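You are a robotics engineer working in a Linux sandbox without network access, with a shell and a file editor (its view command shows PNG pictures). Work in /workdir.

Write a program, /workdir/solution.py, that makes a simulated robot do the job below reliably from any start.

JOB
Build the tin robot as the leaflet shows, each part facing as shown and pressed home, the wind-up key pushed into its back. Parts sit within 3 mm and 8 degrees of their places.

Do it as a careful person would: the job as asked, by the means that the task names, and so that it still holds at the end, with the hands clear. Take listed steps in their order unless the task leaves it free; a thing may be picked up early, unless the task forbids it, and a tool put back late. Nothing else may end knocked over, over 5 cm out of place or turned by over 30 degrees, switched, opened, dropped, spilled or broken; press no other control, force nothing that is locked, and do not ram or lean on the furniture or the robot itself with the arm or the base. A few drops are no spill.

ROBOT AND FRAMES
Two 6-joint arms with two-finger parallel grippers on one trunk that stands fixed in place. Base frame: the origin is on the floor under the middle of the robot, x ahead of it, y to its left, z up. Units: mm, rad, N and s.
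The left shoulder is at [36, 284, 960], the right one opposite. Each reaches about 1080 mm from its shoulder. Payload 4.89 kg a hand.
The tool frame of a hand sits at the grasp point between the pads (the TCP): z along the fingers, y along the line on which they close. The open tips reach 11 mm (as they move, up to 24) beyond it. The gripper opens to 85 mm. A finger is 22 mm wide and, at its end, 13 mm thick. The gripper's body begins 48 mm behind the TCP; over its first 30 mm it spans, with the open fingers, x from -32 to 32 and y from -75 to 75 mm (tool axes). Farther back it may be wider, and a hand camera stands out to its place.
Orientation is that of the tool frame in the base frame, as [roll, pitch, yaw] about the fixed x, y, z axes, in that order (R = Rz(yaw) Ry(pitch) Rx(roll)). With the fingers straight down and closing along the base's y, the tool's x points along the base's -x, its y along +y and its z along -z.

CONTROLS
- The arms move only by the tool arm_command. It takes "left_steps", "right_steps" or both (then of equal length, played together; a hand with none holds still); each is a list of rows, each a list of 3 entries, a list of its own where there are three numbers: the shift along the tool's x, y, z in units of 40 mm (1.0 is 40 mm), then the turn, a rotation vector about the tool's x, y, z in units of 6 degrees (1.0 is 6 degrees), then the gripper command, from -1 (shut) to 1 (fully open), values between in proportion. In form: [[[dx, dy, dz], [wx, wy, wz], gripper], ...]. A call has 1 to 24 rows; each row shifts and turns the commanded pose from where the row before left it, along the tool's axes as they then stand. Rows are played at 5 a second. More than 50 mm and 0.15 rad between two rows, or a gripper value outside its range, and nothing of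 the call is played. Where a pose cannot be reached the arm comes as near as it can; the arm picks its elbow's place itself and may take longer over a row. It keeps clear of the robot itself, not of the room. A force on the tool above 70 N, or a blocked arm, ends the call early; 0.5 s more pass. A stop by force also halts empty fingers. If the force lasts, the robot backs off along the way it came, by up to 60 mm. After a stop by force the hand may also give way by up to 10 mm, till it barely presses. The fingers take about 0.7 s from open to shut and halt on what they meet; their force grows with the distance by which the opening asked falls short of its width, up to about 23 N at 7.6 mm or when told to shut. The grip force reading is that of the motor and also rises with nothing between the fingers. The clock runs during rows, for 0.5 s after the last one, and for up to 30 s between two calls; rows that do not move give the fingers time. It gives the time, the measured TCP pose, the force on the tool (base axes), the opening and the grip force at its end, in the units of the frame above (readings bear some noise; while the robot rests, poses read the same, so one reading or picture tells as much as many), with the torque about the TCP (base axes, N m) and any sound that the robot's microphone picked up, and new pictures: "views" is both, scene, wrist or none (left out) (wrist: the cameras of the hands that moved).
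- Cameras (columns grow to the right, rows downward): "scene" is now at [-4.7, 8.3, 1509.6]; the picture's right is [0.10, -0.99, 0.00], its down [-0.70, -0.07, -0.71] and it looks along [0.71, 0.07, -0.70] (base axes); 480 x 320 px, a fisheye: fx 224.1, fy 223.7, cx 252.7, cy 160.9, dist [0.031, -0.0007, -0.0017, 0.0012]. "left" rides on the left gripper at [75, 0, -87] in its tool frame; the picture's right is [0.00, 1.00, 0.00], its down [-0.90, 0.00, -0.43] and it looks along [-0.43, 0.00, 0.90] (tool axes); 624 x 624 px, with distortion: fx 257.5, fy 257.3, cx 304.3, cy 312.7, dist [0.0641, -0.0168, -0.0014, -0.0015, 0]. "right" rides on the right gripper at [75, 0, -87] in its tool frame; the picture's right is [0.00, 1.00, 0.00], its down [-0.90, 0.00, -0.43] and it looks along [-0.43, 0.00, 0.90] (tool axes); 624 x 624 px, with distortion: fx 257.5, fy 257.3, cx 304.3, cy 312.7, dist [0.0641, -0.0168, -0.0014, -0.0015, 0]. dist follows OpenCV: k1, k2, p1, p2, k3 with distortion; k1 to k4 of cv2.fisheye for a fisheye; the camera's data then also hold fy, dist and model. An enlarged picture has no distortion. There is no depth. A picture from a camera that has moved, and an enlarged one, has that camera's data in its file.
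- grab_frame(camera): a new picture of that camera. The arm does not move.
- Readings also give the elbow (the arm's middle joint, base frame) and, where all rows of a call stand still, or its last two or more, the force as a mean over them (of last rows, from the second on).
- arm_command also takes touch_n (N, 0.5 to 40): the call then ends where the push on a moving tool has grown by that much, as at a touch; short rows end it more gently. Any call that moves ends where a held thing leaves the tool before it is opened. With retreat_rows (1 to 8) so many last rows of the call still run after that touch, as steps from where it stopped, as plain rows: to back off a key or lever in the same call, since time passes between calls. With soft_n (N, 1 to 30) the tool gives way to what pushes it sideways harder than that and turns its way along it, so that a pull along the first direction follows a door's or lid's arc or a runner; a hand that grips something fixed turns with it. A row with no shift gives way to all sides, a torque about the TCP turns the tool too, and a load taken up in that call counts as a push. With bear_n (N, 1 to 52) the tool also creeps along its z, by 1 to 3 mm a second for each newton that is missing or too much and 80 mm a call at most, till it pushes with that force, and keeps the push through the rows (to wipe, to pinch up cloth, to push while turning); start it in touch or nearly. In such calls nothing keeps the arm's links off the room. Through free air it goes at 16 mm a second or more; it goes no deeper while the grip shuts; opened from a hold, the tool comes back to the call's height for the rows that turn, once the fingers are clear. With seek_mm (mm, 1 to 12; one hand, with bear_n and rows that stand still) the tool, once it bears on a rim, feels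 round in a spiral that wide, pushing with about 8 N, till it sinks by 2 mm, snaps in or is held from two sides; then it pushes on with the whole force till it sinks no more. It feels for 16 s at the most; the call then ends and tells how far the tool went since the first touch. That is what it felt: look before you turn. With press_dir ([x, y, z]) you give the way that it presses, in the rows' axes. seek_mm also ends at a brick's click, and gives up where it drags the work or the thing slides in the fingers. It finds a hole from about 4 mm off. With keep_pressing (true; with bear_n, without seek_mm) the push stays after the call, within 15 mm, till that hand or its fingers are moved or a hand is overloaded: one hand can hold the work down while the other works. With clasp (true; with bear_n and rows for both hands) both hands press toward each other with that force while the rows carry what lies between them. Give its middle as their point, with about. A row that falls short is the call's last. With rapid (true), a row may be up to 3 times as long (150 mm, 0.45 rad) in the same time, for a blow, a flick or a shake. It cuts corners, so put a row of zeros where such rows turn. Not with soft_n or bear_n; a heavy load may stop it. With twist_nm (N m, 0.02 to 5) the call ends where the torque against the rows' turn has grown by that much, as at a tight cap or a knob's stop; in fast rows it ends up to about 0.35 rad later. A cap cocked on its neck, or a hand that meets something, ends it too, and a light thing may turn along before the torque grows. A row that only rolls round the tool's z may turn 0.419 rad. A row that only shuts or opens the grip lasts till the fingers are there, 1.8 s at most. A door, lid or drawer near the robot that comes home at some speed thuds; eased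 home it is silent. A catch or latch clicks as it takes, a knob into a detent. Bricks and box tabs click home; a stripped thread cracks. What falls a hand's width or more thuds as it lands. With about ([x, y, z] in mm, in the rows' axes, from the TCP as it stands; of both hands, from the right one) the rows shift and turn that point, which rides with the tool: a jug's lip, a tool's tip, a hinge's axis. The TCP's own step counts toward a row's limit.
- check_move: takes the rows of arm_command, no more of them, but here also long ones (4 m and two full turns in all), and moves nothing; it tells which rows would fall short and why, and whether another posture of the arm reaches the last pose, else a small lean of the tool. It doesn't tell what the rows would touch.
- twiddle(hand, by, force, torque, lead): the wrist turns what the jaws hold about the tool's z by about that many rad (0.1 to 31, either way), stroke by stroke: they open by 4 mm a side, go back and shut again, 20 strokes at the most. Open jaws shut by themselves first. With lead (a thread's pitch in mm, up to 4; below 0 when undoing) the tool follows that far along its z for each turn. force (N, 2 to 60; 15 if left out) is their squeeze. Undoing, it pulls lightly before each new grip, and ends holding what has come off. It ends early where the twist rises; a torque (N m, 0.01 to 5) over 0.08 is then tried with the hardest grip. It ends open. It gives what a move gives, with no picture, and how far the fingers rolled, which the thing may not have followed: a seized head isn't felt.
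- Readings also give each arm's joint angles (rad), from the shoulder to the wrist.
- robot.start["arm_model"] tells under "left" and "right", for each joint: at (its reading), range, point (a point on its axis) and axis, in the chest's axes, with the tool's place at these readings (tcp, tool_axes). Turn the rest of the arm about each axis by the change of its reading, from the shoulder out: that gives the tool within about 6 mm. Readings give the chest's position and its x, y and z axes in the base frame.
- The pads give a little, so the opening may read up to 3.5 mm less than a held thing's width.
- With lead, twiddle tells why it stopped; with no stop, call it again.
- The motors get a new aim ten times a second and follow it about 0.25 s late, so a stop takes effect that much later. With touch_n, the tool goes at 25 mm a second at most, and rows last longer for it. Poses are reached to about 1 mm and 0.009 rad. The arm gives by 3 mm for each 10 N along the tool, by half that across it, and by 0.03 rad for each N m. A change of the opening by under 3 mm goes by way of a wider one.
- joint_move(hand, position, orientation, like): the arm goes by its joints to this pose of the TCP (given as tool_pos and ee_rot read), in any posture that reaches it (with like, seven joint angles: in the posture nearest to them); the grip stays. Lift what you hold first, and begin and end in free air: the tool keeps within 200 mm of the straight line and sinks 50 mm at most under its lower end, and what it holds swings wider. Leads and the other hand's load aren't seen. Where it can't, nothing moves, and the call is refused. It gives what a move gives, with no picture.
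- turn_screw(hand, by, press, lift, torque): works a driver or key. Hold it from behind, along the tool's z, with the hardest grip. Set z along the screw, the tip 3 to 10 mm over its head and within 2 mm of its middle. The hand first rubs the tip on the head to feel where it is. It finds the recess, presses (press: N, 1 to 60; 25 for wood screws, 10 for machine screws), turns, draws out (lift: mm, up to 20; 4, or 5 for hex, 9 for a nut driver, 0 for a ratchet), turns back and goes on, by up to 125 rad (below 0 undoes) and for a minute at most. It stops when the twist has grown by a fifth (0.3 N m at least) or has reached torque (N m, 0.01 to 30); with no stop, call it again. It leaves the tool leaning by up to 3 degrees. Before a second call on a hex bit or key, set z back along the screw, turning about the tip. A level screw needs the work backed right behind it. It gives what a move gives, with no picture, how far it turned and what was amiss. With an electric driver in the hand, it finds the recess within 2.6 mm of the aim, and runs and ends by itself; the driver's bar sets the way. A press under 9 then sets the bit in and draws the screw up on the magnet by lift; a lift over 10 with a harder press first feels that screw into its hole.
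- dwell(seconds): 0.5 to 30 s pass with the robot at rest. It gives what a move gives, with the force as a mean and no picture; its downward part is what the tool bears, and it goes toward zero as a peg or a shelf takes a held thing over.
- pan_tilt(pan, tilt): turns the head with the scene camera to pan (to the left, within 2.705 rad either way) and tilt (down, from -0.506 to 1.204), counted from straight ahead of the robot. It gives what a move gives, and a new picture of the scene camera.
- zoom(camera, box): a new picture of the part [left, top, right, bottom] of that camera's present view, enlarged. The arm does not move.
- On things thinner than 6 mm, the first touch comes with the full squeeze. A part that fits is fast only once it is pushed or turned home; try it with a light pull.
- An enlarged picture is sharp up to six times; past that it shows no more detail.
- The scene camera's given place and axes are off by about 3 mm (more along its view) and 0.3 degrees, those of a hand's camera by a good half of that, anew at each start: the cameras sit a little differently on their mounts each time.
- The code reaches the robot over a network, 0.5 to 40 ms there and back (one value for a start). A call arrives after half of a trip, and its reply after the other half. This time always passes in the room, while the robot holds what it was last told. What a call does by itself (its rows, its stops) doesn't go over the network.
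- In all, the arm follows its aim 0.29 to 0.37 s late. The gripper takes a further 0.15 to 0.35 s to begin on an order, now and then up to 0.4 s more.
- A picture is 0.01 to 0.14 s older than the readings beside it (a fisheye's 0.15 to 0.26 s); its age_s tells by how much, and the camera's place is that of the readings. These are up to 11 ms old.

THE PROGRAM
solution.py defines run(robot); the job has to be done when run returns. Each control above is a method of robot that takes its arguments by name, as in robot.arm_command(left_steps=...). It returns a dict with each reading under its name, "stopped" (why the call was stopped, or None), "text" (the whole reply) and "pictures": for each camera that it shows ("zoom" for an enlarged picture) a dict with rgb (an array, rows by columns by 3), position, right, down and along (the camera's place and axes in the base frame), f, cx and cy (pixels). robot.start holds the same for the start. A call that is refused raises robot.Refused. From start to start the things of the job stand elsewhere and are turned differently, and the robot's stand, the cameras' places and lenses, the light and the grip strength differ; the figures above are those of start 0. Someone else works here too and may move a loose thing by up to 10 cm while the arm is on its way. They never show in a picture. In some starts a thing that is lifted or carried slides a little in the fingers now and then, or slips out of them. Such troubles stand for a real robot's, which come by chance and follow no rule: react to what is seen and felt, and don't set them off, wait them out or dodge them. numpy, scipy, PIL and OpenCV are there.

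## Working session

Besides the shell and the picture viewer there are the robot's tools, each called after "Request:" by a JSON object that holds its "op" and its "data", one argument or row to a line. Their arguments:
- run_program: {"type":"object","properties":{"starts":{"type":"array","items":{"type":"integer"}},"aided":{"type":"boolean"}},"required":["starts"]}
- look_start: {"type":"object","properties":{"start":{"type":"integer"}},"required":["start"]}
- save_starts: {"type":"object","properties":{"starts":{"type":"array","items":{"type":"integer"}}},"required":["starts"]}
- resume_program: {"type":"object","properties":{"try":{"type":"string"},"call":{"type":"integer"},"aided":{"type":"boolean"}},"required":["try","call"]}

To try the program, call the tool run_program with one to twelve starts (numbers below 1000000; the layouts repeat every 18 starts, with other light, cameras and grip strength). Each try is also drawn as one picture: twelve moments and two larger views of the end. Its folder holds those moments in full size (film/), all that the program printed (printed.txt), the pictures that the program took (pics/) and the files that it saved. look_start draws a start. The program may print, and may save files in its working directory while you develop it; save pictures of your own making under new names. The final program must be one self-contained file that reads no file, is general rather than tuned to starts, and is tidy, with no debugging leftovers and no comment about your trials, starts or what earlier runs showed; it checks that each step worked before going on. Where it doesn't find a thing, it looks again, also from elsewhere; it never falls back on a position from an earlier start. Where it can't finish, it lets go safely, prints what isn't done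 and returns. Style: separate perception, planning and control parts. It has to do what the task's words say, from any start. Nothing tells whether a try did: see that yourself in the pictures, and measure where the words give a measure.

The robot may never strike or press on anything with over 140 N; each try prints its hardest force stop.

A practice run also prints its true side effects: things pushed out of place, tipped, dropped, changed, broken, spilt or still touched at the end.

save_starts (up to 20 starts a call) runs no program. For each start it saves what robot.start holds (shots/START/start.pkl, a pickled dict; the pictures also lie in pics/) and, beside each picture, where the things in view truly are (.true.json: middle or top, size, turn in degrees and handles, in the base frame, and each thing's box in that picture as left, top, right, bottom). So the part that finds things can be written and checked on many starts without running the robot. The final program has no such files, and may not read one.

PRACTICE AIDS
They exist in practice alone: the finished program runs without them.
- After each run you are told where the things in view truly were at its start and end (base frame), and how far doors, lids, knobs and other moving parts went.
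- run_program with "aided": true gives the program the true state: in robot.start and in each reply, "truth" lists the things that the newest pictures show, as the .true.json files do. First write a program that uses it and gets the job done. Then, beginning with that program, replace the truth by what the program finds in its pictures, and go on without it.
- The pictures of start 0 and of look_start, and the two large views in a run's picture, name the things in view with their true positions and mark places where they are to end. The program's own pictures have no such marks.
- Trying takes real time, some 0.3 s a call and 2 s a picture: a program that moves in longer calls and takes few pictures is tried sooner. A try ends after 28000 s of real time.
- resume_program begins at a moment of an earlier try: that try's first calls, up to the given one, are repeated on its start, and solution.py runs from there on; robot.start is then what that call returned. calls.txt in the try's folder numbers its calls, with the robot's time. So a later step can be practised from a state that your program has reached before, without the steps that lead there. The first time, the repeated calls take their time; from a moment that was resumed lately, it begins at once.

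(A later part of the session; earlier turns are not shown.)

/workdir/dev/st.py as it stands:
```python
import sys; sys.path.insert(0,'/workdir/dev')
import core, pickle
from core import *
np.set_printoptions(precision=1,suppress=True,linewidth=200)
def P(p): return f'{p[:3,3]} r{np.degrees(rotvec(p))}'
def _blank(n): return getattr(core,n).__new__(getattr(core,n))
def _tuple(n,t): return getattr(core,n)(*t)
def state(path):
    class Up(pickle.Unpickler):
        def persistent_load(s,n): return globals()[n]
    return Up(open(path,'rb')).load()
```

```bash
cd /workdir; sed -n 290,560p src/g_job.py; cat dev/fake.py; cat dev/trace.py
```

```text
        if not -3.5 < hand.width - grasp.width < 2.5:
            hand.fingers(grasp.opening)
            raise Trouble(f'the fingers did not find the {thing.kind}')
        missed = (inv(hand.tool) @ tool)[:3, 3]
        hand.load, hand.grasp, hand.hold = thing, grasp, shift(missed[0], 0, missed[2]) @ inv(grasp.grip)
        return hand

    def put_down(self, hand, pose, lift=True):
        """Lower the load to a pose on the table and let go; returns False if something else is there."""
        thing, tool = hand.load, pose @ inv(hand.hold)
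        self.go(hand, LIFT @ tool, lift)
        legs = ((LIFT[2, 3] - 8, 12), (8, 5), (-30, 2))
        hand.glide(*((shift(z=z) @ tool, pace) for z, pace in legs), touch_n=3)
        if hand.tool[2, 3] > tool[2, 3] + 14:
            hand.glide((LIFT @ tool, 20))
            return False
        thing.pose, hand.load = shift(*(hand.tool - tool)[:2, 3]) @ pose, None
        self.world.loose.append(thing)
        hand.fingers(hand.grasp.opening)
        hand.rise(LIFT[2, 3])
        self.sight(hand, thing)
        return True

    def move(self, thing, grasp, pose):
        if not self.put_down(self.take(thing, grasp), pose):
            raise Trouble(f'something stands where the {thing.kind} was to go')

    def set_free(self, hand):
        """Get a hand that met trouble up into free air, and empty."""
        if height := self.headroom(hand, hand.tool):
            hand.rise(height)
        if hand.load:
            hand.load.pose, blocked = hand.tool @ hand.hold, []
            spots = self.world.free_spots(hand.load, inv(on_table(0, 0)) @ hand.grasp.pose)
            for pose in itertools.chain.from_iterable(spots):
                if all(norm((pose - other)[:2, 3]) > 90 for other in blocked) and \
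                        access(hand.name, pose @ inv(hand.hold), hand.grasp.opening, self.world.obstacles()) > 6:
                    if self.put_down(hand, pose, lift=False):
                        break
                    blocked.append(pose)

    def clear_site(self):
        for thing in self.world.in_the_way():
            if plan := self.world.plan_betterment(thing):
                self.move(*plan)


class Builder(Handler):
    """Carries out the steps in their order, checking each."""

    def __init__(self, robot):
        super().__init__(robot)
        self.doubts = set()

    def loose(self, kind):
        parts = [thing for thing in self.world.loose if thing.kind == kind]
        if not parts:
            raise Trouble(f'the {kind} is not to be seen')
        return sorted(parts, key=lambda thing: not thing.upright)

    def make_handier(self, thing):
        plan = self.world.plan_betterment(thing)
        if not plan:
            raise Trouble(f'there is no way to take the {thing.kind}')
        self.move(*plan)

    def lay_foundation(self):
        """Stand the foot unit on the site, facing the robot."""
        world = self.world
        for _ in range(5):
            feet, = self.loose('feet')
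            off = inv(world.site) @ feet.pose
            if norm(off[:3, 3]) < 10 and norm(rotvec(off)) < 0.1:
                world.loose.remove(feet)
                world.toy.append(feet)
                return
            if plan := world.plan_move(feet, np.eye(4), [[world.site]]):
                self.move(feet, *plan)
            else:
                self.make_handier(feet)
        raise Trouble('the foot unit cannot be brought to the site')

    def fetch(self, step):
        """Take a part for a step, first standing it up or moving it to a better place if need be."""
        for _ in range(5):
            parts = self.loose(step.kind)
            options = [(cost, thing, grasp) for thing in parts for cost, grasp in self.world.fitting_grasps(thing, step)]
            if options:
                _, thing, grasp = min(options, key=lambda option: option[0])
                self.watch(self.hands[grasp.hand].other, step)
                return self.take(thing, grasp)
            self.make_handier(parts[0])
        raise Trouble(f'the {step.kind} cannot be gripped for fitting')

    def aim(self, hand, step, distance):
        """The tool pose that holds the load so far short of its seat; a panel keeps off the chest till it is low."""
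        off = shift(y=-4) if step.kind == 'panel' and distance > step.depth + 8 else np.eye(4)
        return self.world.stand @ off @ withdrawn(step, distance) @ inv(hand.hold)

    def short(self, hand, step):
        """How far a hand's load is short of its seat."""
        return (inv(self.world.stand) @ hand.tool @ hand.hold - step.seat)[:3, 3] @ step.side

    def present(self, hand, step):
        """Bring the load to just before its seat."""
        hover = self.aim(hand, step, step.depth + HOVER)
        height = self.headroom(hand, hover) if step.side[2] else 0
        self.go(hand, shift(z=height) @ hover, lift=True)
        if height:
            hand.glide((shift(z=height - 4) @ hover, 12), (hover, 5), touch_n=4)
        self.watch(hand.other, step)

    def lower_in(self, hand, step):
        """Ease the load down into its seat, nudging it past a rim; returns whether it is well in."""
        enough = min(step.depth - 3, 9) if step.catch else 4
        for _ in range(3):
            stages = ((step.depth - 3, 1.5), (2.5, 4), (-0.7, 1.5))
            hand.glide(*((self.aim(hand, step, distance), pace) for distance, pace in stages
                         if distance < self.short(hand, step) - 0.5), touch_n=3)
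            before = self.short(hand, step)
            if before > enough:
                hand.bear(6)
            if not enough < self.short(hand, step) < before - 2:
                break
        return self.short(hand, step) <= enough

    def slide_in(self, hand, step):
        """Push the load in from the side, looking after each stage, as the toy may slide; returns whether it is home."""
        for distance in (step.depth / 2, -1, -1):
            hand.glide((self.aim(hand, step, distance), 2), touch_n=3)
            self.line_up(hand, step)
            if not 1.2 < self.short(hand, step) < step.depth - 14:
                break
        return self.short(hand, step) < 2.2

    def insert(self, hand, step):
        """Line the load up and put it in, or else draw it back; returns whether it is in."""
        done = False
        try:
            self.line_up(hand, step)
            hand.settle(self.aim(hand, step, step.depth + 3))
            done = self.lower_in(hand, step) if step.side[2] else self.slide_in(hand, step)
        finally:
            way = step.depth + HOVER - self.short(hand, step)
            if not done and hand.load and way > 2:
                hand.glide((shift(*self.world.stand[:3, :3] @ step.side * way) @ hand.tool, 6))
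        return done

    def fit_part(self, step):
        """Fetch a part, put it in and press it home; returns the hand, now empty."""
        hand = self.fetch(step)
        self.present(hand, step)
        self.body.sounds.clear()
        if not any(self.insert(hand, step) for _ in range(3)):
            raise Trouble(f'the {step.kind} does not go in')
        for force in (7, 12, 15):
            if force <= step.catch and 'snap' not in self.body.sounds:
                hand.bear(force)
        hand.load = None
        self.world.toy = toy_at(self.world.stand, len(self.world.toy) + 1)
        hand.fingers(hand.grasp.width + 12)
        hand.rise(50)
        return hand

    def push(self, step, force):
        """Press a part of the toy down with the fingertips; returns the hand."""
        grip = GRIPS[step.kind]
        width = grip.width - 14 if grip.width > 20 else 0
        top = self.world.stand @ step.seat @ shift(grip.x, grip.y, SHAPES[step.kind].high[2] + fingertip(width))
        options = [(hand, top @ from_above(grip.axis, flip)) for hand in self.hands.values() for flip in (0, np.pi)]
        hand, tool = min(options, key=lambda option: strain(option[0].name, option[1]) or np.inf)
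        hand.asked = width
        height = max(self.headroom(hand, tool), 28)
        self.go(hand, shift(z=height) @ tool)
        hand.glide((shift(z=height - 4) @ tool, 12), (shift(z=10) @ tool, 4), (shift(z=-12) @ tool, 2), touch_n=3)
        hand.bear(force)
        hand.glide((shift(z=height) @ tool, 12))
        return hand

    def secure(self, hand, step):
        """See that the toy's newest part is home, pushing it if need be; returns whether it is, or None if it is not seen."""
        forces = [0.7 * step.catch, step.catch] if step.catch else [6] * step.side[2]
        while (short := self.inspect(hand.other)) is not None:
            home = short < 2 and ('snap' in self.body.sounds or not step.catch)
            if home or not forces:
                return home
            hand = self.push(step, forces.pop(0))
        return None

    def do_step(self):
        world, index = self.world, len(self.world.toy)
        step, home = STEPS[index], None
        if step.kind in world.missing:
            # A part that slipped may have fallen into its seat.
            world.toy = toy_at(world.stand, index + 1)
            home = self.secure(self.nearest_first((world.stand @ step.seat)[:3, 3])[0], step)
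            del world.toy[index + (home is not None):]
        if home is None:
            home = self.secure(self.fit_part(step), step)
        if home is None:
            del world.toy[index:]
            self.look_around()
            if step.kind not in world.missing or len(world.toy) < index:
                raise Trouble(f'the {step.kind} did not stay in its seat')
            world.toy = toy_at(world.stand, index + 1)
        if not home:
            self.doubts.add(index)
        if 'pop' in self.body.sounds:
            for central in [s for s in STEPS[:index + 1] if s.catch and s.seat[0, 3] == 0][-1:]:
                self.push(central, 20)

    def review(self):
        """Look at the finished toy from both sides, and note what stands out of its seat."""
        middle, views = apply(self.world.stand, (0, 0, 120)), []
        for hand, azimuths in zip(self.hands.values(), ((-40, -55), (95, 80))):
            if self.take_stand([hand], middle, np.radians(list(itertools.product(azimuths, (20, 32)))), 340, ()):
                views.append(hand.look(middle, 135))
        indices = [k for k in range(1, len(STEPS)) if PARTS[k] != 'motor']
        self.doubts.update(k for k, short in zip(indices, self.shortfalls(views, indices)) if short and short > 3)

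    def work(self):
        """Build on from whatever state things are in."""
        if self.world:
            for hand in self.hands.values():
                self.set_free(hand)
        self.look_around()
        if self.world.site is None:
            self.world.choose_site()
        self.clear_site()
        if not self.world.toy:
            self.lay_foundation()
        while len(self.world.toy) < len(STEPS):
            self.do_step()
        self.review()

    @property
    def built(self):
        return len(self.world.toy) if self.world else 0

    def build(self):
        """Work till the toy is done, or till trouble has come too often at one step; then withdraw and report."""
        troubles = collections.Counter()
        try:
            while troubles[self.built] < PATIENCE:
                try:
                    self.work()
                    break
                except Trouble as trouble:
                    print(f'Trouble: {trouble}.')
                    troubles[self.built] += 1
        finally:
            for action, hand in itertools.product((self.set_free, self.park), self.hands.values() if self.world else ()):
                with contextlib.suppress(Trouble):
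                    action(hand)
            print(f'Not fitted: {", ".join(PARTS[self.built:]) or "nothing"}.')
            print(f'Fitted, but not known to be home: {", ".join(PARTS[k] for k in sorted(self.doubts)) or "nothing"}.')


def run(robot):
    Builder(robot).build()
"""Kinematic stand-in: tests planning and routes with perfect perception."""
import sys; sys.path.insert(0,'/workdir/dev')
from st import *
import time, traceback, io
TOPPLE=float(sys.argv[2]) if len(sys.argv)>2 else 0
class Fake:
    class Refused(Exception): pass
    def __init__(s):
        s.tool={'left':tool_at((620,184,1088)),'right':tool_at((588,-310,1100))}; s.w={'left':85.,'right':85.}; s.t=0; s.calls=0; s.pics=0; s.notes=[]; s.start=s.reply(); s.start['pictures']={'left':None,'right':None}
    def reply(s,stopped=None,text=''):
        d=dict(time=s.t,stopped=stopped,text=text)
        for h in HANDS: d[h+'_tool_pos']=s.tool[h][:3,3].copy(); d[h+'_ee_rot']=Rotation.from_matrix(s.tool[h][:3,:3]).as_euler('xyz'); d[h+'_grip_width']=s.w[h]; d[h+'_ft_force']=np.zeros(3)
        return d
    def dwell(s,seconds): s.t+=seconds; return s.reply()
    def arm_command(s,left_steps=None,right_steps=None,**o):
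        s.calls+=1; n=len(left_steps or right_steps); assert 1<=n<=24; s.t+=0.5+0.2*n
        for h,rows in(('left',left_steps),('right',right_steps)):
            for d,w,g in rows or ():
                assert norm(d)*40<=50 and norm(w)*np.radians(6)<=0.15 and -1<=g<=1,(norm(d)*40,norm(w)*np.radians(6))
                s.tool[h]=s.tool[h]@shift(*np.array(d)*40)@turn(*np.array(w)*np.radians(6))
                if not solve_arm(h,s.tool[h]): s.notes.append(f'unreachable {h} {s.tool[h][:3,3]}')
                want=(g+1)*42.5
                if want==0: s.w[h]=s.closing
                else: s.w[h]=want
        if 'soft_n' not in o and 'bear_n' not in o and len(rows or [0])==2: s.t+=0.9
        return s.reply(text='heard: snap' if 'bear_n' in o else '')
def room_of(front,L):
    R=Room.__new__(Room); R.front=front; R.leaflet=L; half,height=LEAFLET_SIZE[0]/2+20,LEAFLET_SIZE[1]
    R.boxes=Boxes.join([Boxes.of([((-3,120),(-half,half),(-60,height+5))]).at(L@turn(y=LEAFLET_LEAN)),Boxes.of([((20,220),(-half,half),(0,30))]).at(L)]); return R
def layout(s):
    if s<18:
        F,front,L=pickle.load(open(f'/workdir/dev/tiles/found{s}.pkl','rb')); w=World(room_of(front,L)); w.loose=[Thing(k,p) for k,p,_ in F]; return w
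    r=np.random.default_rng(s); front=r.choice([535,585,635]); R=room_of(front,on_table(front+r.uniform(390,460),r.uniform(-140,140),r.uniform(-.17,.17))); T=[]; cy=r.uniform(-120,120)
    for k in PARTS:
        while 1:
            t=Thing(k,on_table(r.uniform(front+20,front+420),cy+r.uniform(-380,380),r.uniform(-3.14,3.14))); pts=apply(t.pose,t.shape.skin)
            if R.holds(pts,10).all() and boxes_of([t]).gap(R.boxes)>25 and boxes_of([t]).gap(boxes_of(T))>22 and min(norm(t.middle[:2]-(60,y)) for y in(420,-420))<1025: T.append(t); break
    w=World(R); w.loose=T; return w
class B(Builder):
    def pic(s,n): s.body.robot.pics+=n
    def look_around(s):
        s.wide_views()
        if s.world: s.body.robot.notes.append('look_around'); return
        s.world=layout(s.n)
        for h in s.hands.values():
            if len(s.circle(h))<3: s.body.robot.notes.append('few calib views')
        for t in s.world.loose: s.tell_front(t)
        if TOPPLE:
            r=np.random.default_rng(s.n)
            for t in s.world.loose:
                if r.random()<TOPPLE and t.kind not in('feet','hip','key'):
                    R=[x for x in rests(t.kind)[1:] if x[2,2]>-.3 or t.kind in('lamp','beacon','motor','head')]; x=R[r.integers(len(R))]
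                    c=Thing(t.kind,on_table(*t.middle[:2],r.uniform(0,6.28))@shift(*-apply(x,t.shape.middle)[:2])@x)
                    if boxes_of([c]).gap(s.world.obstacles(t))>0: t.pose=c.pose
    def sight(s,*a,**k): s.pic(1); return True
    def line_up(s,hand,step):
        s.pic(2); o=hand.other; eye=o.tool@CAMERA_IN_TOOL; l=apply(inv(eye),(s.world.toy[0].pose@step.seat)[:3,3])
        if not(200<l[2]<400 and norm(l[:2])<130): s.body.robot.notes.append(f'no watcher {step.kind}')
    def shortfalls(s,v,k): return [0.]*len(k)
    def take(s,t,g): s.body.robot.closing=g.width; s.takes+=1; return super().take(t,g)
    def park(s,h): s.parks+=1; return super().park(h)
def look(s,p,r): s.body.robot.pics+=1
Hand.look=look; core.polish=lambda *a:1
if __name__=='__main__':
  for n in eval(sys.argv[1]):
    r=Fake(); b=B(r); b.n=n; b.parks=b.takes=0; t=time.process_time()
    out=io.StringIO()
    try:
        with contextlib.redirect_stdout(out): b.build()
    except Exception: print(traceback.format_exc()[-700:])
    print(n,'parts',len(b.world.toy),f't {r.t:.0f} calls {r.calls} pics {r.pics} takes {b.takes} parks {b.parks} cpu {time.process_time()-t:.0f}',r.notes[:4],set(l for l in out.getvalue().split('\n') if l and 'nothing' not in l) or '',flush=True)


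# ---- development harness (not part of the final program)
import pickle, time, traceback, os, copy
np.set_printoptions(precision=1, suppress=True, linewidth=200)
RESUME = None
STOP_AFTER = None
_B = [None]; _N = [0]; _PIC = [0]; _TAG = ['']
_out = open('trace.txt', 'w')
def say(*a):
    b = _B[0]
    print(f"[{b.body.state['time']:.0f} c{_N[0]}]" if b else '', *a, file=_out, flush=True)
def P(p): return f'{p[:3,3]} r{np.degrees(rotvec(p))}'
class Counting:
    def __init__(s, r): s._r = r; s.start = r.start; s.Refused = r.Refused
    def __getattr__(s, n):
        f = getattr(s._r, n)
        def g(**k):
            _N[0] += 1; rep = f(**k)
            if n != 'zoom':
                extra = [l[:50] for l in rep['text'].split('\n') if not any(x in l for x in ('_tool_pos', '_ee_rot', '_ft_force', '_torque', '_grip_width', '_grasp_force', 'joint angles', '_elbow', 'chest ', 'head pan', 'time:', 'mean force', 'joints allow'))]
                if extra or rep['stopped'] or 'bear_n' in k:
                    h = 'left' if 'left_steps' in k else 'right'
                    say('   >', h[0], {a: b for a, b in k.items() if 'steps' not in a}, np.array(rep[h + '_ft_force']), 'w', rep[h + '_grip_width'], 'z', rep[h + '_tool_pos'][2], ' | '.join(extra), '' if not rep['stopped'] or rep['stopped'][:20] in rep['text'] else rep['stopped'])
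            return rep
        return g
_look = Hand.look
def look(self, point, radius):
    v = _look(self, point, radius); v.n = _PIC[0]; _PIC[0] += 1
    d = norm((self.tool @ CAMERA_IN_TOOL)[:3, 3] - v.given[:3, 3])
    if d > 1.6: say('   moving picture', v.n, round(d, 2))
    dump(v, []); return v
Hand.look = look
def dump(v, things):
    os.makedirs('v', exist_ok=True)
    pickle.dump((_TAG[0], dict(rgb=cv2.imencode('.jpg', v.rgb, [1, 97, cv2.IMWRITE_JPEG_SAMPLING_FACTOR, cv2.IMWRITE_JPEG_SAMPLING_FACTOR_444])[1], given=v.given, gf=v.given_focal, c=v.centre, hands=v.hands, camera=v.camera, error=v.error), [(t.kind, t.pose) for t in things]), open(f'v/{v.n}.pkl', 'wb'))
_seek = seek
def seek(group, views, *a, **k):
    if not hasattr(group, 'p0'): group.p0 = group.things[0].pose
    return _seek(group, views, *a, **k)
_fit = fit
def fit(groups, views, *a, **k):
    for g in groups:
        if not hasattr(g, 'p0'): g.p0 = g.things[0].pose
    _fit(groups, views, *a, **k)
    if len(groups) > 3:
        say('  calib', {v.camera: f'{v.error[:3]} {np.degrees(v.error[3:6]).round(2).tolist()} {1000*v.error[6]:.1f}' for v in views}, 'shares', ' '.join(f'{g.things[0].kind[:3]}{g.share*100:.0f}' for g in groups))
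    else:
        say('  fit', _TAG[0], [v.n for v in views], ' | '.join(f'{g.things[-1].kind if len(g.things)==1 else "toy"} {g.share:.2f}/{g.length:.0f} {P(inv(g.frame) @ g.things[0].pose @ inv(g.p0) @ g.frame)}' for g in groups))
    for v in views: dump(v, [t for g in groups for t in g.things])
def wrapm(name, before=None, after=None):
    f = getattr(Builder, name)
    def g(self, *a, **k):
        old = _TAG[0]; _TAG[0] = name
        if before: before(self, *a, **k)
        try: r = f(self, *a, **k)
        except Trouble as e:
            if not getattr(e, 'said', 0): say('TROUBLE in', name, e); e.said = 1
            raise
        finally: _TAG[0] = old
        if after: after(self, r, *a, **k)
        return r
    setattr(Builder, name, g)
def save(self, name):
    st = dict(world=self.world, hands={n: {k: v for k, v in h.__dict__.items() if k != 'body'} for n, h in self.hands.items()}, extra={k: v for k, v in self.__dict__.items() if k not in ('body', 'hands', 'world') and k[0] != '_'}, n=_N[0])
    class Pk(pickle.Pickler):
        def reducer_override(s, o):
            if type(o).__name__ in ('World', 'Room', 'Thing', 'Boxes'): return _blank, (type(o).__name__,), o.__dict__
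            if type(o).__name__ in ('Grasp', 'Step'): return _tuple, (type(o).__name__, tuple(o))
            return NotImplemented
        def persistent_id(s, o): return o.__name__ if o is _blank or o is _tuple else None
    Pk(open(f's{_N[0]}.pkl', 'wb')).dump(st); say('== state', name, f'call {_N[0]} cpu {time.process_time():.0f}')
def _blank(n): return globals()[n].__new__(globals()[n])
def _tuple(n, t): return globals()[n](*t)
def load(self, path):
    class Up(pickle.Unpickler):
        def persistent_load(s, n): return globals()[n]
    st = Up(open(path, 'rb')).load(); self.world = st['world']; self.__dict__.update(st['extra']); _N[0] = st['n']
    for n, d in st['hands'].items(): self.hands[n].__dict__.update(d)
class Stop(BaseException): pass
def at_step(self):
    save(self, f'{len(self.world.toy)} {PARTS[len(self.world.toy)]}')
    if STOP_AFTER is not None and len(self.world.toy) > STOP_AFTER: raise Stop
def lst(T): return '; '.join(f'{t.kind} {t.middle[0]:.1f},{t.middle[1]:.1f},{np.degrees(yaw_of(t.pose)):.0f}' + ('' if t.upright else f' up{t.pose[2,:3]}') for t in T)
def pre_look(s):
    if s.world: save(s, 'look_around')
    s._known = {id(t) for t in s.world.loose} if s.world else set(); s._keep = list(s.world.loose) if s.world else []
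def surveyed(s, r):
    say('found', lst([t for t in s.world.loose if id(t) not in s._known]), 'MISSING' * bool(s.world.missing), *s.world.missing.elements()); s._keep = []
wrapm('lay_foundation', lambda s: save(s, 'foundation'))
wrapm('do_step', at_step)
wrapm('take', None, lambda s, h, t, g: say('  took', lst([t]), h.name, f'w {h.width} ({g.width:.1f}) tilt {np.degrees(np.arccos(min(1,-h.tool[2,2]))):.0f}', P(h.hold @ g.grip)))
wrapm('insert', None, lambda s, r, h, st: say(f'  insert {r}', P(inv(s.world.toy[0].pose @ st.seat) @ h.tool @ h.hold)))
wrapm('shortfalls', None, lambda s, r, *a: say('  short', [x if x is None else round(float(x), 1) for x in r]))
wrapm('push', lambda s, st, f: say('  PUSH', st.kind, f))
wrapm('put_down', lambda s, h, p, **k: say('  put', lst([Thing(h.load.kind, p)]), f'tilt {np.degrees(np.arccos(min(1,-(p@inv(h.hold))[2,2]))):.0f}'))
for _n in ('line_up', 'go', 'tell_front', 'set_free', 'inspect', 'search', 'review', 'work', 'circle'): wrapm(_n)
wrapm('look_around', pre_look, surveyed)
_find = find_parts
def find_parts(views, wanted, allowed, known=(), toppled=False):
    wanted = list(wanted); r = _find(views, wanted, allowed, known, toppled)
    if wanted and toppled:
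        say('  find', wanted, [getattr(v, 'n', 0) for v in views], [(lst([t]), round(x, 2)) for t, x in r.items()])
        for v in views: dump(v, list(r))
    return r
TIME_CAP = 1500
_check = Hand.check_load
def check_load(self):
    if self.body.state['time'] > TIME_CAP and not _STOPPED: _STOPPED.append(1); raise Stop
    if self.load and self.width < self.grasp.width - 5: say('  SLIP', self.load.kind, 'w', self.width, self.tool[:3, 3])
    _check(self)
_STOPPED = []
Hand.check_load = check_load
_run = run
def run(robot):
    global RESUME
    if robot.start.get('time', 1) < 0.5: RESUME = None
    if RESUME: robot.start['pictures'] = {h: None for h in HANDS}
    init = Builder.__init__
    def init2(self, r):
        init(self, r)
        if RESUME:
            load(self, RESUME)
            if 'left_tool_pos' not in self.body.state: self.body.state = r.dwell(seconds=0.5)
        _B[0] = self
    Builder.__init__ = init2
    try: _run(Counting(robot))
    except Stop: pass
    except Exception: say(traceback.format_exc()); print(traceback.format_exc()[-600:])
    b = _B[0]; save(b, 'end')
    if b.world and b.world.toy: say('toy', P(b.world.toy[0].pose))
    print('parts', len(b.world.toy), 'time', b.body.state['time'], 'calls', _N[0], 'cpu', round(time.process_time()))
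```

```bash
cd /workdir; cat src/a_shapes.py
```

```text
"""Build the tin robot of the leaflet with two arms.

Sections: geometry and part shapes, perception, planning, control, and the job.
Lengths are in mm and angles in rad; poses are 4 x 4 matrices. In a part's own
frame z points up from its underside and its front faces -y.
"""
import collections
import contextlib
import functools
import heapq
import itertools
import re

import cv2
import numpy as np
from scipy.ndimage import maximum_filter, minimum_filter1d, uniform_filter1d
from scipy.spatial import ConvexHull
from scipy.spatial.transform import Rotation

TABLE_Z = 740.0
HANDS = ('left', 'right')
inv = np.linalg.inv
norm = np.linalg.norm


# ----------------------------------------------------------------- geometry

def shift(x=0.0, y=0.0, z=0.0):
    pose = np.eye(4)
    pose[:3, 3] = x, y, z
    return pose


def turn(x=0.0, y=0.0, z=0.0):
    """The pose that turns by this rotation vector."""
    pose = np.eye(4)
    pose[:3, :3] = cv2.Rodrigues(np.array([x, y, z], float))[0]
    return pose


def apply(pose, points):
    return np.asarray(points, float) @ pose[:3, :3].T + pose[:3, 3]


def rotvec(matrix):
    return Rotation.from_matrix(matrix[:3, :3]).as_rotvec()


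def yaw_of(pose):
    return np.arctan2(pose[1, 0], pose[0, 0])


def wrap(angle, period=2 * np.pi):
    return (angle + period / 2) % period - period / 2


def on_table(x, y, yaw=0.0):
    return shift(x, y, TABLE_Z) @ turn(z=yaw)


def block(x, y, z, radius=0.0):
    """Corner points of a box whose edges may be rounded."""
    levels = 3 if radius >= 2 else 2
    ways = [d for d in itertools.product(range(levels), repeat=3) if max(d) == levels - 1]
    ways = np.array(ways if radius else [(1, 1, 1)], float)
    ways /= norm(ways, axis=1)[:, None]
    low, high = np.array([sorted(x), sorted(y), sorted(z)], float).T
    reach = (high - low) / 2 - radius + radius * ways
    return np.vstack([(low + high) / 2 + np.array(s) * reach for s in itertools.product((-1, 1), repeat=3)])


def lathe(profile, at=(0, 0, 0), axis='z', sides=24):
    """Points of a body of revolution with this (radius, height) profile."""
    angle = np.arange(sides) * 2 * np.pi / sides
    points = np.vstack([np.c_[r * np.cos(angle), r * np.sin(angle), np.full(sides, h)] for r, h in profile])
    return points[:, {'z': [0, 1, 2], 'y': [0, 2, 1], 'x': [2, 0, 1]}[axis]] + at


def pin(radius, foot, top, x=0.0, y=0.0, chamfer=1.0):
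    return lathe([(radius, foot), (radius, top - chamfer), (radius - chamfer, top)], (x, y, 0), sides=20)


def circle(radius, height, at=(0, 0, 0), axis='z', side=1):
    """A mark on a surface: its points and the way that the surface faces."""
    return lathe([(radius, height)], at, axis), side * np.eye(3)['xyz'.index(axis)]


def scatter(faces, count):
    """Points spread evenly over triangles (each a colour, corners and a normal), with their normals and colours."""
    colours, corners, normals = (np.array(column) for column in zip(*faces))
    area = np.cumsum(norm(np.cross(corners[:, 1] - corners[:, 0], corners[:, 2] - corners[:, 0]), axis=1))
    face = np.searchsorted(area, (np.arange(count) + 0.5) * area[-1] / count)
    blend = np.random.default_rng(0).dirichlet((1, 1, 1), count)
    return np.einsum('nk,nkj->nj', blend, corners[face]), normals[face], colours[face]


class Shape:
    """A union of coloured convex solids, with circles marked on them."""

    def __init__(self, solids, marks=()):
        self.solids = solids
        self.points = np.vstack([points for _, points in solids])
        self.low, self.high = self.points.min(0), self.points.max(0)
        self.middle = (self.low + self.high) / 2
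        self.radius = norm(self.points - self.middle, axis=1).max()
        self.hulls, ends, normals, faces, colours = [], [], [], [], []
        for colour, points in solids:
            hull = ConvexHull(points)
            face, k = np.nonzero(hull.neighbors > np.arange(len(hull.neighbors))[:, None])
            pair = np.stack([hull.equations[face, :3], hull.equations[hull.neighbors[face, k], :3]], 1)
            bent = (pair[:, 0] * pair[:, 1]).sum(1) < 0.9999
            corners = np.c_[hull.simplices[face, (k + 1) % 3], hull.simplices[face, (k + 2) % 3]]
            ends.append(points[corners[bent]])
            normals.append(pair[bent])
            colours += [colour] * bent.sum()
            centre = points.mean(0)
            planes = np.unique(hull.equations.round(4), axis=0)
            self.hulls.append((colour, centre, norm(points - centre, axis=1).max(), planes))
            faces += [(colour, points[s], e[:3]) for s, e in zip(hull.simplices, hull.equations)]
        for points, normal in marks:
            ends.append(np.stack([points, np.roll(points, 1, 0)], 1))
            normals.append(np.tile(normal, (len(points), 2, 1)))
        self.ends, self.normals = np.vstack(ends), np.vstack(normals)
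        self.sharp = (self.normals[:, 0] * self.normals[:, 1]).sum(1) < 0.55
        self.sharp[len(colours):] = True
        self.edge_colour = np.array(colours + ['mark'] * (len(self.ends) - len(colours)))
        self.skin, self.skin_normal, self.skin_colour = scatter(faces, 900)
        self.cloud = scatter(faces, 16000)[0]
        self.centre = self.cloud.mean(0)

    def hides(self, points, eye, grow=-0.08, colours=None):
        """Which points this shape, grown by so much, hides from the eye; with colours, by a solid of their own."""
        ray = eye - points
        length = norm(ray, axis=1)
        ray = ray / length[:, None]
        hidden = np.zeros(len(points), bool)

        def passing(centre, radius):
            offset = centre - points
            along = (offset * ray).sum(1)
            return ((offset ** 2).sum(1) - along ** 2 < (radius + 2 * max(grow, 0)) ** 2) & (along > -radius)

        if not passing(self.middle, self.radius).any():
            return hidden
        for colour, centre, radius, planes in self.hulls:
            k = np.nonzero(~hidden & passing(centre, radius) & (colours is None or colours == colour))[0]
            if len(k):
                slope = ray[k] @ planes[:, :3].T
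                slope[np.abs(slope) < 1e-9] = 1e-9
                cross = -(points[k] @ planes[:, :3].T + planes[:, 3] - grow) / slope
                enter = np.where(slope < 0, cross, 0).max(1).clip(0)
                hidden[k] = enter < np.minimum(np.where(slope > 0, cross, 1e9).min(1), length[k])
        return hidden

    def outline(self, eye, gap):
        """Visible edge points so far apart, their directions, and how plain each edge should be."""
        facing = np.einsum('nkj,nj->nk', self.normals, eye - self.ends[:, 0]) > 0
        contour = facing[:, 0] != facing[:, 1]
        edge = np.nonzero(contour | (facing[:, 0] & self.sharp))[0]
        way = self.ends[edge, 1] - self.ends[edge, 0]
        length = norm(way, axis=1)
        total = np.cumsum(length)
        station = np.arange(gap / 2, total[-1], gap)
        k = np.searchsorted(total, station)
        direction = way[k] / length[k, None]
        points = self.ends[edge[k], 1] - direction * (total[k] - station)[:, None]
        seen = ~self.hides(points, eye)
        points, edge = points[seen], edge[k][seen]
        backed = self.hides(points, 2 * points - eye, colours=self.edge_colour[edge])
        weight = np.where(contour[edge] & ~backed, 1.0, np.where(self.sharp[edge], 0.35, 0.0))
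        return points[weight > 0], direction[seen][weight > 0], weight[weight > 0]

    def surface(self, eye):
        """Visible surface points, their colours, and how squarely they face the eye."""
        ray = eye - self.skin
        facing = (ray * self.skin_normal).sum(1) / norm(ray, axis=1)
        k = np.nonzero(facing > 0.2)[0]
        k = k[~self.hides(self.skin[k] + 0.1 * self.skin_normal[k], eye)]
        return self.skin[k], self.skin_colour[k], facing[k]


# -------------------------------------------------------------- part shapes

SIDES = (-1, 1)


def feet_shape():
    solids = []
    for s in SIDES:
        solids += [('red', block((s * 3.3, s * 40.6), (-37.5, 37.5), (0, 15.9), 2)),
                   ('steel', pin(3.95, 15.9, 82, s * 22, 6.2)),
                   ('steel', pin(3.9, 15.9, 22.9, s * 22, -25))]
    return Shape(solids)


def leg_shape():
    solids = [('steel', lathe([(15, 0), (15, 6), (13, 9.5)])),
              ('steel', lathe([(13, 44.5), (15, 48), (15, 53.5), (14.5, 54)]))]
    solids += [('steel', lathe([(13, z - 3.5), (15, z), (13, z + 3.5)])) for z in range(13, 42, 7)]
    return Shape(solids, [circle(5.1, 54)])


def hip_shape():
    solids = [('black', block((-38.9, 38.9), (-26.9, 26.9), (0, 15.8), 1.9)),
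              ('yellow', block((-11.1, 11.1), (-30.1, -26), (2, 14.5), 0.8))]
    for s in SIDES:
        solids += [('black', block((s * 20.8, s * 31.7), (-21.5, 21.5), (14, 24), 1.2)),
                   ('black', block((-23, 23), (s * 15, s * 21.5), (14, 24), 1.2))]
    return Shape(solids)


def motor_shape():
    drum = [(x, s * y, z) for x in (-12.7, 12.7) for s in SIDES for y, z in ((5.2, 44), (3.1, 45.6), (0.1, 46.3))]
    solids = [('brass', block((-19.9, 19.9), (-13.9, 13.9), (0, 44))), ('black', np.array(drum))]
    return Shape(solids, [circle(3.55, s * 13.9, (0, 0, 30.2), 'y', s) for s in SIDES])


def chest_shape():
    solids = [('steel', block((-27.3, 27.3), (-31.5, -25), (10, 12)))]
    for s in SIDES:
        solids += [('green', block((-35, 35), (s * 25, s * 22.3), (0, 62))),
                   ('green', block((s * 35, s * 32.3), (-22.3, 22.3), (0, 62))),
                   ('steel', block((s * 24.6, s * 27.3), (-29, -25), (12, 35.5))),
                   ('steel', block((s * 20.8, s * 27.3), (-31.5, -29), (12, 35.5)))]
    return Shape(solids, [circle(r, 25.4, (0, 0, 30), 'y') for r in (7.1, 4.2)])


def panel_shape():
    solids = [('cream', block((-24, 24), (-3.1, 0), (0, 42))),
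              ('cream', block((-20.1, 20.1), (-13.6, -1), (0, 42.1), 1.5))]
    solids += [('black', lathe([(7, -14.1), (7, -13)], (s * 9.5, 0, 30), 'y')) for s in SIDES]
    solids += [(colour, lathe([(3.15, -14.6), (3.15, -13)], (x, 0, 11), 'y', 12))
               for x, colour in ((-11, 'red'), (0, 'yellow'), (11, 'green'))]
    return Shape(solids)


def key_shape():
    solids = [('brass', lathe([(8, 0), (8, 18)], (0, 0, 7), 'y', 6)),
              ('steel', lathe([(1.9, -34), (2.9, -33), (2.9, 0)], (0, 0, 7), 'y', 16))]
    solids += [('brass', lathe([(9.9, 5), (9.9, 9)], (s * 9.5, 25, 0))) for s in SIDES]
    return Shape(solids, [circle(4.45, 7 + 2 * up, (s * 9.5, 25, 0), side=up) for s in SIDES for up in SIDES])


def yoke_shape():
    arrow = [(x, y, z) for z in (29, 30.2) for x, y in ((0, -24), (-8.2, -16.7), (8.2, -16.7))]
    solids = [('black', block((-38.6, 38.6), (-24.9, 24.9), (22.3, 30), 0.8)),
              ('steel', block((-5.2, 5.2), (-5.2, 5.2), (28, 50.6), 1)),
              ('yellow', block((-11.1, 11.1), (-25.2, -24), (22.9, 29.6))),
              ('yellow', np.array(arrow))]
    for s in SIDES:
        solids += [('black', block((s * 36, s * 39), (-13.8, 13.8), (0, 23))),
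                   ('black', block((s * 36, s * 64.1), (-13.8, 13.8), (0, 5), 0.5)),
                   ('steel', block((s * 48.6, s * 56.2), (-3.8, 3.8), (3, 15), 1))]
    return Shape(solids)


def arm_shape():
    around = np.arange(8) * np.pi / 4
    reach = 11.1 + 2.75 * np.cos(around)
    claw = [np.c_[reach * np.sin(a), reach * np.cos(a) - 54.8, 8.1 + 2.75 * np.sin(around)]
            for a in np.linspace(-2.42, 2.42, 9)]
    solids = [('green', block((-10.9, 10.9), (-13.9, 13.9), (0, 24), 3.8)),
              ('steel', lathe([(7.8, -13.9), (7.8, -43.2)], (0, 0, 8.1), 'y', 16))]
    return Shape(solids + [('red', np.vstack(claw[k:k + 2])) for k in range(8)])


def head_shape():
    solids = [('cream', block((-25.9, 25.9), (-19.8, 19.8), (0, 36), 3.7)), ('steel', pin(4, 36, 42.9))]
    for s in SIDES:
        solids += [('steel', pin(2.55, 36, 42.9, s * 18.6, 0, 0.8)),
                   ('red', lathe([(6.7, s * 25), (6.7, s * 26.7), (6, s * 27.4)], (0, 0, 18.1), 'x')),
                   ('black', lathe([(6.9, -19), (6.9, -20)], (s * 11, 0, 22.5), 'y')),
                   ('yellow', lathe([(3.6, -19), (3.6, -21)], (s * 11, 0, 22.5), 'y', 12))]
    return Shape(solids)


def aerial_shape():
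    return Shape([('blue', lathe([(6, 0), (6, 13), (2.7, 16.3)])),
                  ('steel', lathe([(1.3, 16.3), (1.3, 32)], sides=10)),
                  ('blue', lathe([(1.5, 30.5), (3.55, 32.9), (3.55, 34.9), (1.5, 37.2)], sides=16))])


SHAPES = {
    'feet': feet_shape(), 'leg': leg_shape(), 'hip': hip_shape(), 'motor': motor_shape(),
    'chest': chest_shape(), 'panel': panel_shape(), 'key': key_shape(), 'yoke': yoke_shape(),
    'arm': arm_shape(), 'head': head_shape(), 'aerial': aerial_shape(),
    'lamp': Shape([('yellow', lathe([(8.95, 0), (8.95, 8.6), (7.65, 12), (3.7, 13.6)]))]),
    'beacon': Shape([('orange', lathe([(9.9, 0), (9.9, 10.4), (8.25, 15.3), (4.65, 18.7)]))]),
    'collar': Shape([('red', lathe([(14.05, 0), (14.05, 9)], sides=32))], [circle(8.4, 9), circle(8.4, 0, side=-1)]),
}
ROUND = ('lamp', 'leg', 'collar', 'beacon', 'aerial')
REVERSIBLE = ('leg', 'collar', 'key')


@functools.lru_cache(maxsize=None)
def rests(kind):
    """The poses in which a part can lie on the plane z = 0, the most upright first."""
    shape, found = SHAPES[kind], [np.eye(4)]
    rocking = lathe([(0.18, -0.9837)], sides=12)[slice(3, None, 6) if kind in ROUND else slice(None)]
    for down in sorted(ConvexHull(shape.points).equations, key=lambda plane: -plane[3] - plane[:3] @ shape.centre):
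        heading = np.pi if kind in ROUND else np.arctan2(down[0], down[1])
        pose = turn(x=-np.arccos(np.clip(-down[2], -1, 1))) @ turn(z=heading)
        points = apply(pose, shape.points - shape.centre)
        stable = (points @ rocking.T).max(0).min() > -points[:, 2].min() - 0.03
        new = all(pose[2, :3] @ other[2, :3] < 0.95 for other in found)
        if stable and new and not (kind in REVERSIBLE and pose[2, 2] < -0.9):
            found.append(shift(z=-apply(pose, shape.points)[:, 2].min()) @ pose)
    return sorted(found, key=lambda pose: -pose[2, 2])


def fingertip(width):
    """How far the fingertips reach beyond the TCP at this opening."""
    return float(np.interp(width, (0, 10, 25, 40, 56, 71, 85), (24, 24.3, 23.7, 22.5, 19.9, 16, 10.7)))


def hand_blocks(width):
    """The hand as boxes (x, y and z ranges) in the tool frame."""
    tip, half = fingertip(width), width / 2
    blocks = [((-32, 32), (-75, 75), (-100, -48)), ((-39, 39), (-39, 39), (-290, -95)),
              ((-58, 0), (-18, 18), (-124, -82)), ((30, 102), (-17, 17), (-128, -81))]
    for s in SIDES:
        blocks += [((-11, 11), (s * half, s * (half + 13)), (tip - 40, tip)),
                   ((-15, 15), (s * (half + 1), s * min(half + 33, 75)), (tip - 58, tip - 38)),
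                   ((-19, 19), (s * 52, s * 76), (-50, -33)),
                   ((-19, 19), (s * min(half, 10), s * (half + 14)), (-50, tip - 45))]
    return blocks


class Thing:
    """A part of some kind at some pose; a trial copy knows the thing that it stands for."""

    def __init__(self, kind, pose, origin=None):
        self.kind, self.pose, self.origin = kind, pose, origin or self

    @property
    def shape(self):
        return SHAPES[self.kind]

    @property
    def middle(self):
        return apply(self.pose, self.shape.middle)

    @property
    def upright(self):
        return self.pose[2, 2] > 0.95

    @property
    def spins(self):
        """Whether it looks the same when turned about the vertical."""
        return self.kind in ROUND and abs(self.pose[2, 2]) > 0.95
```

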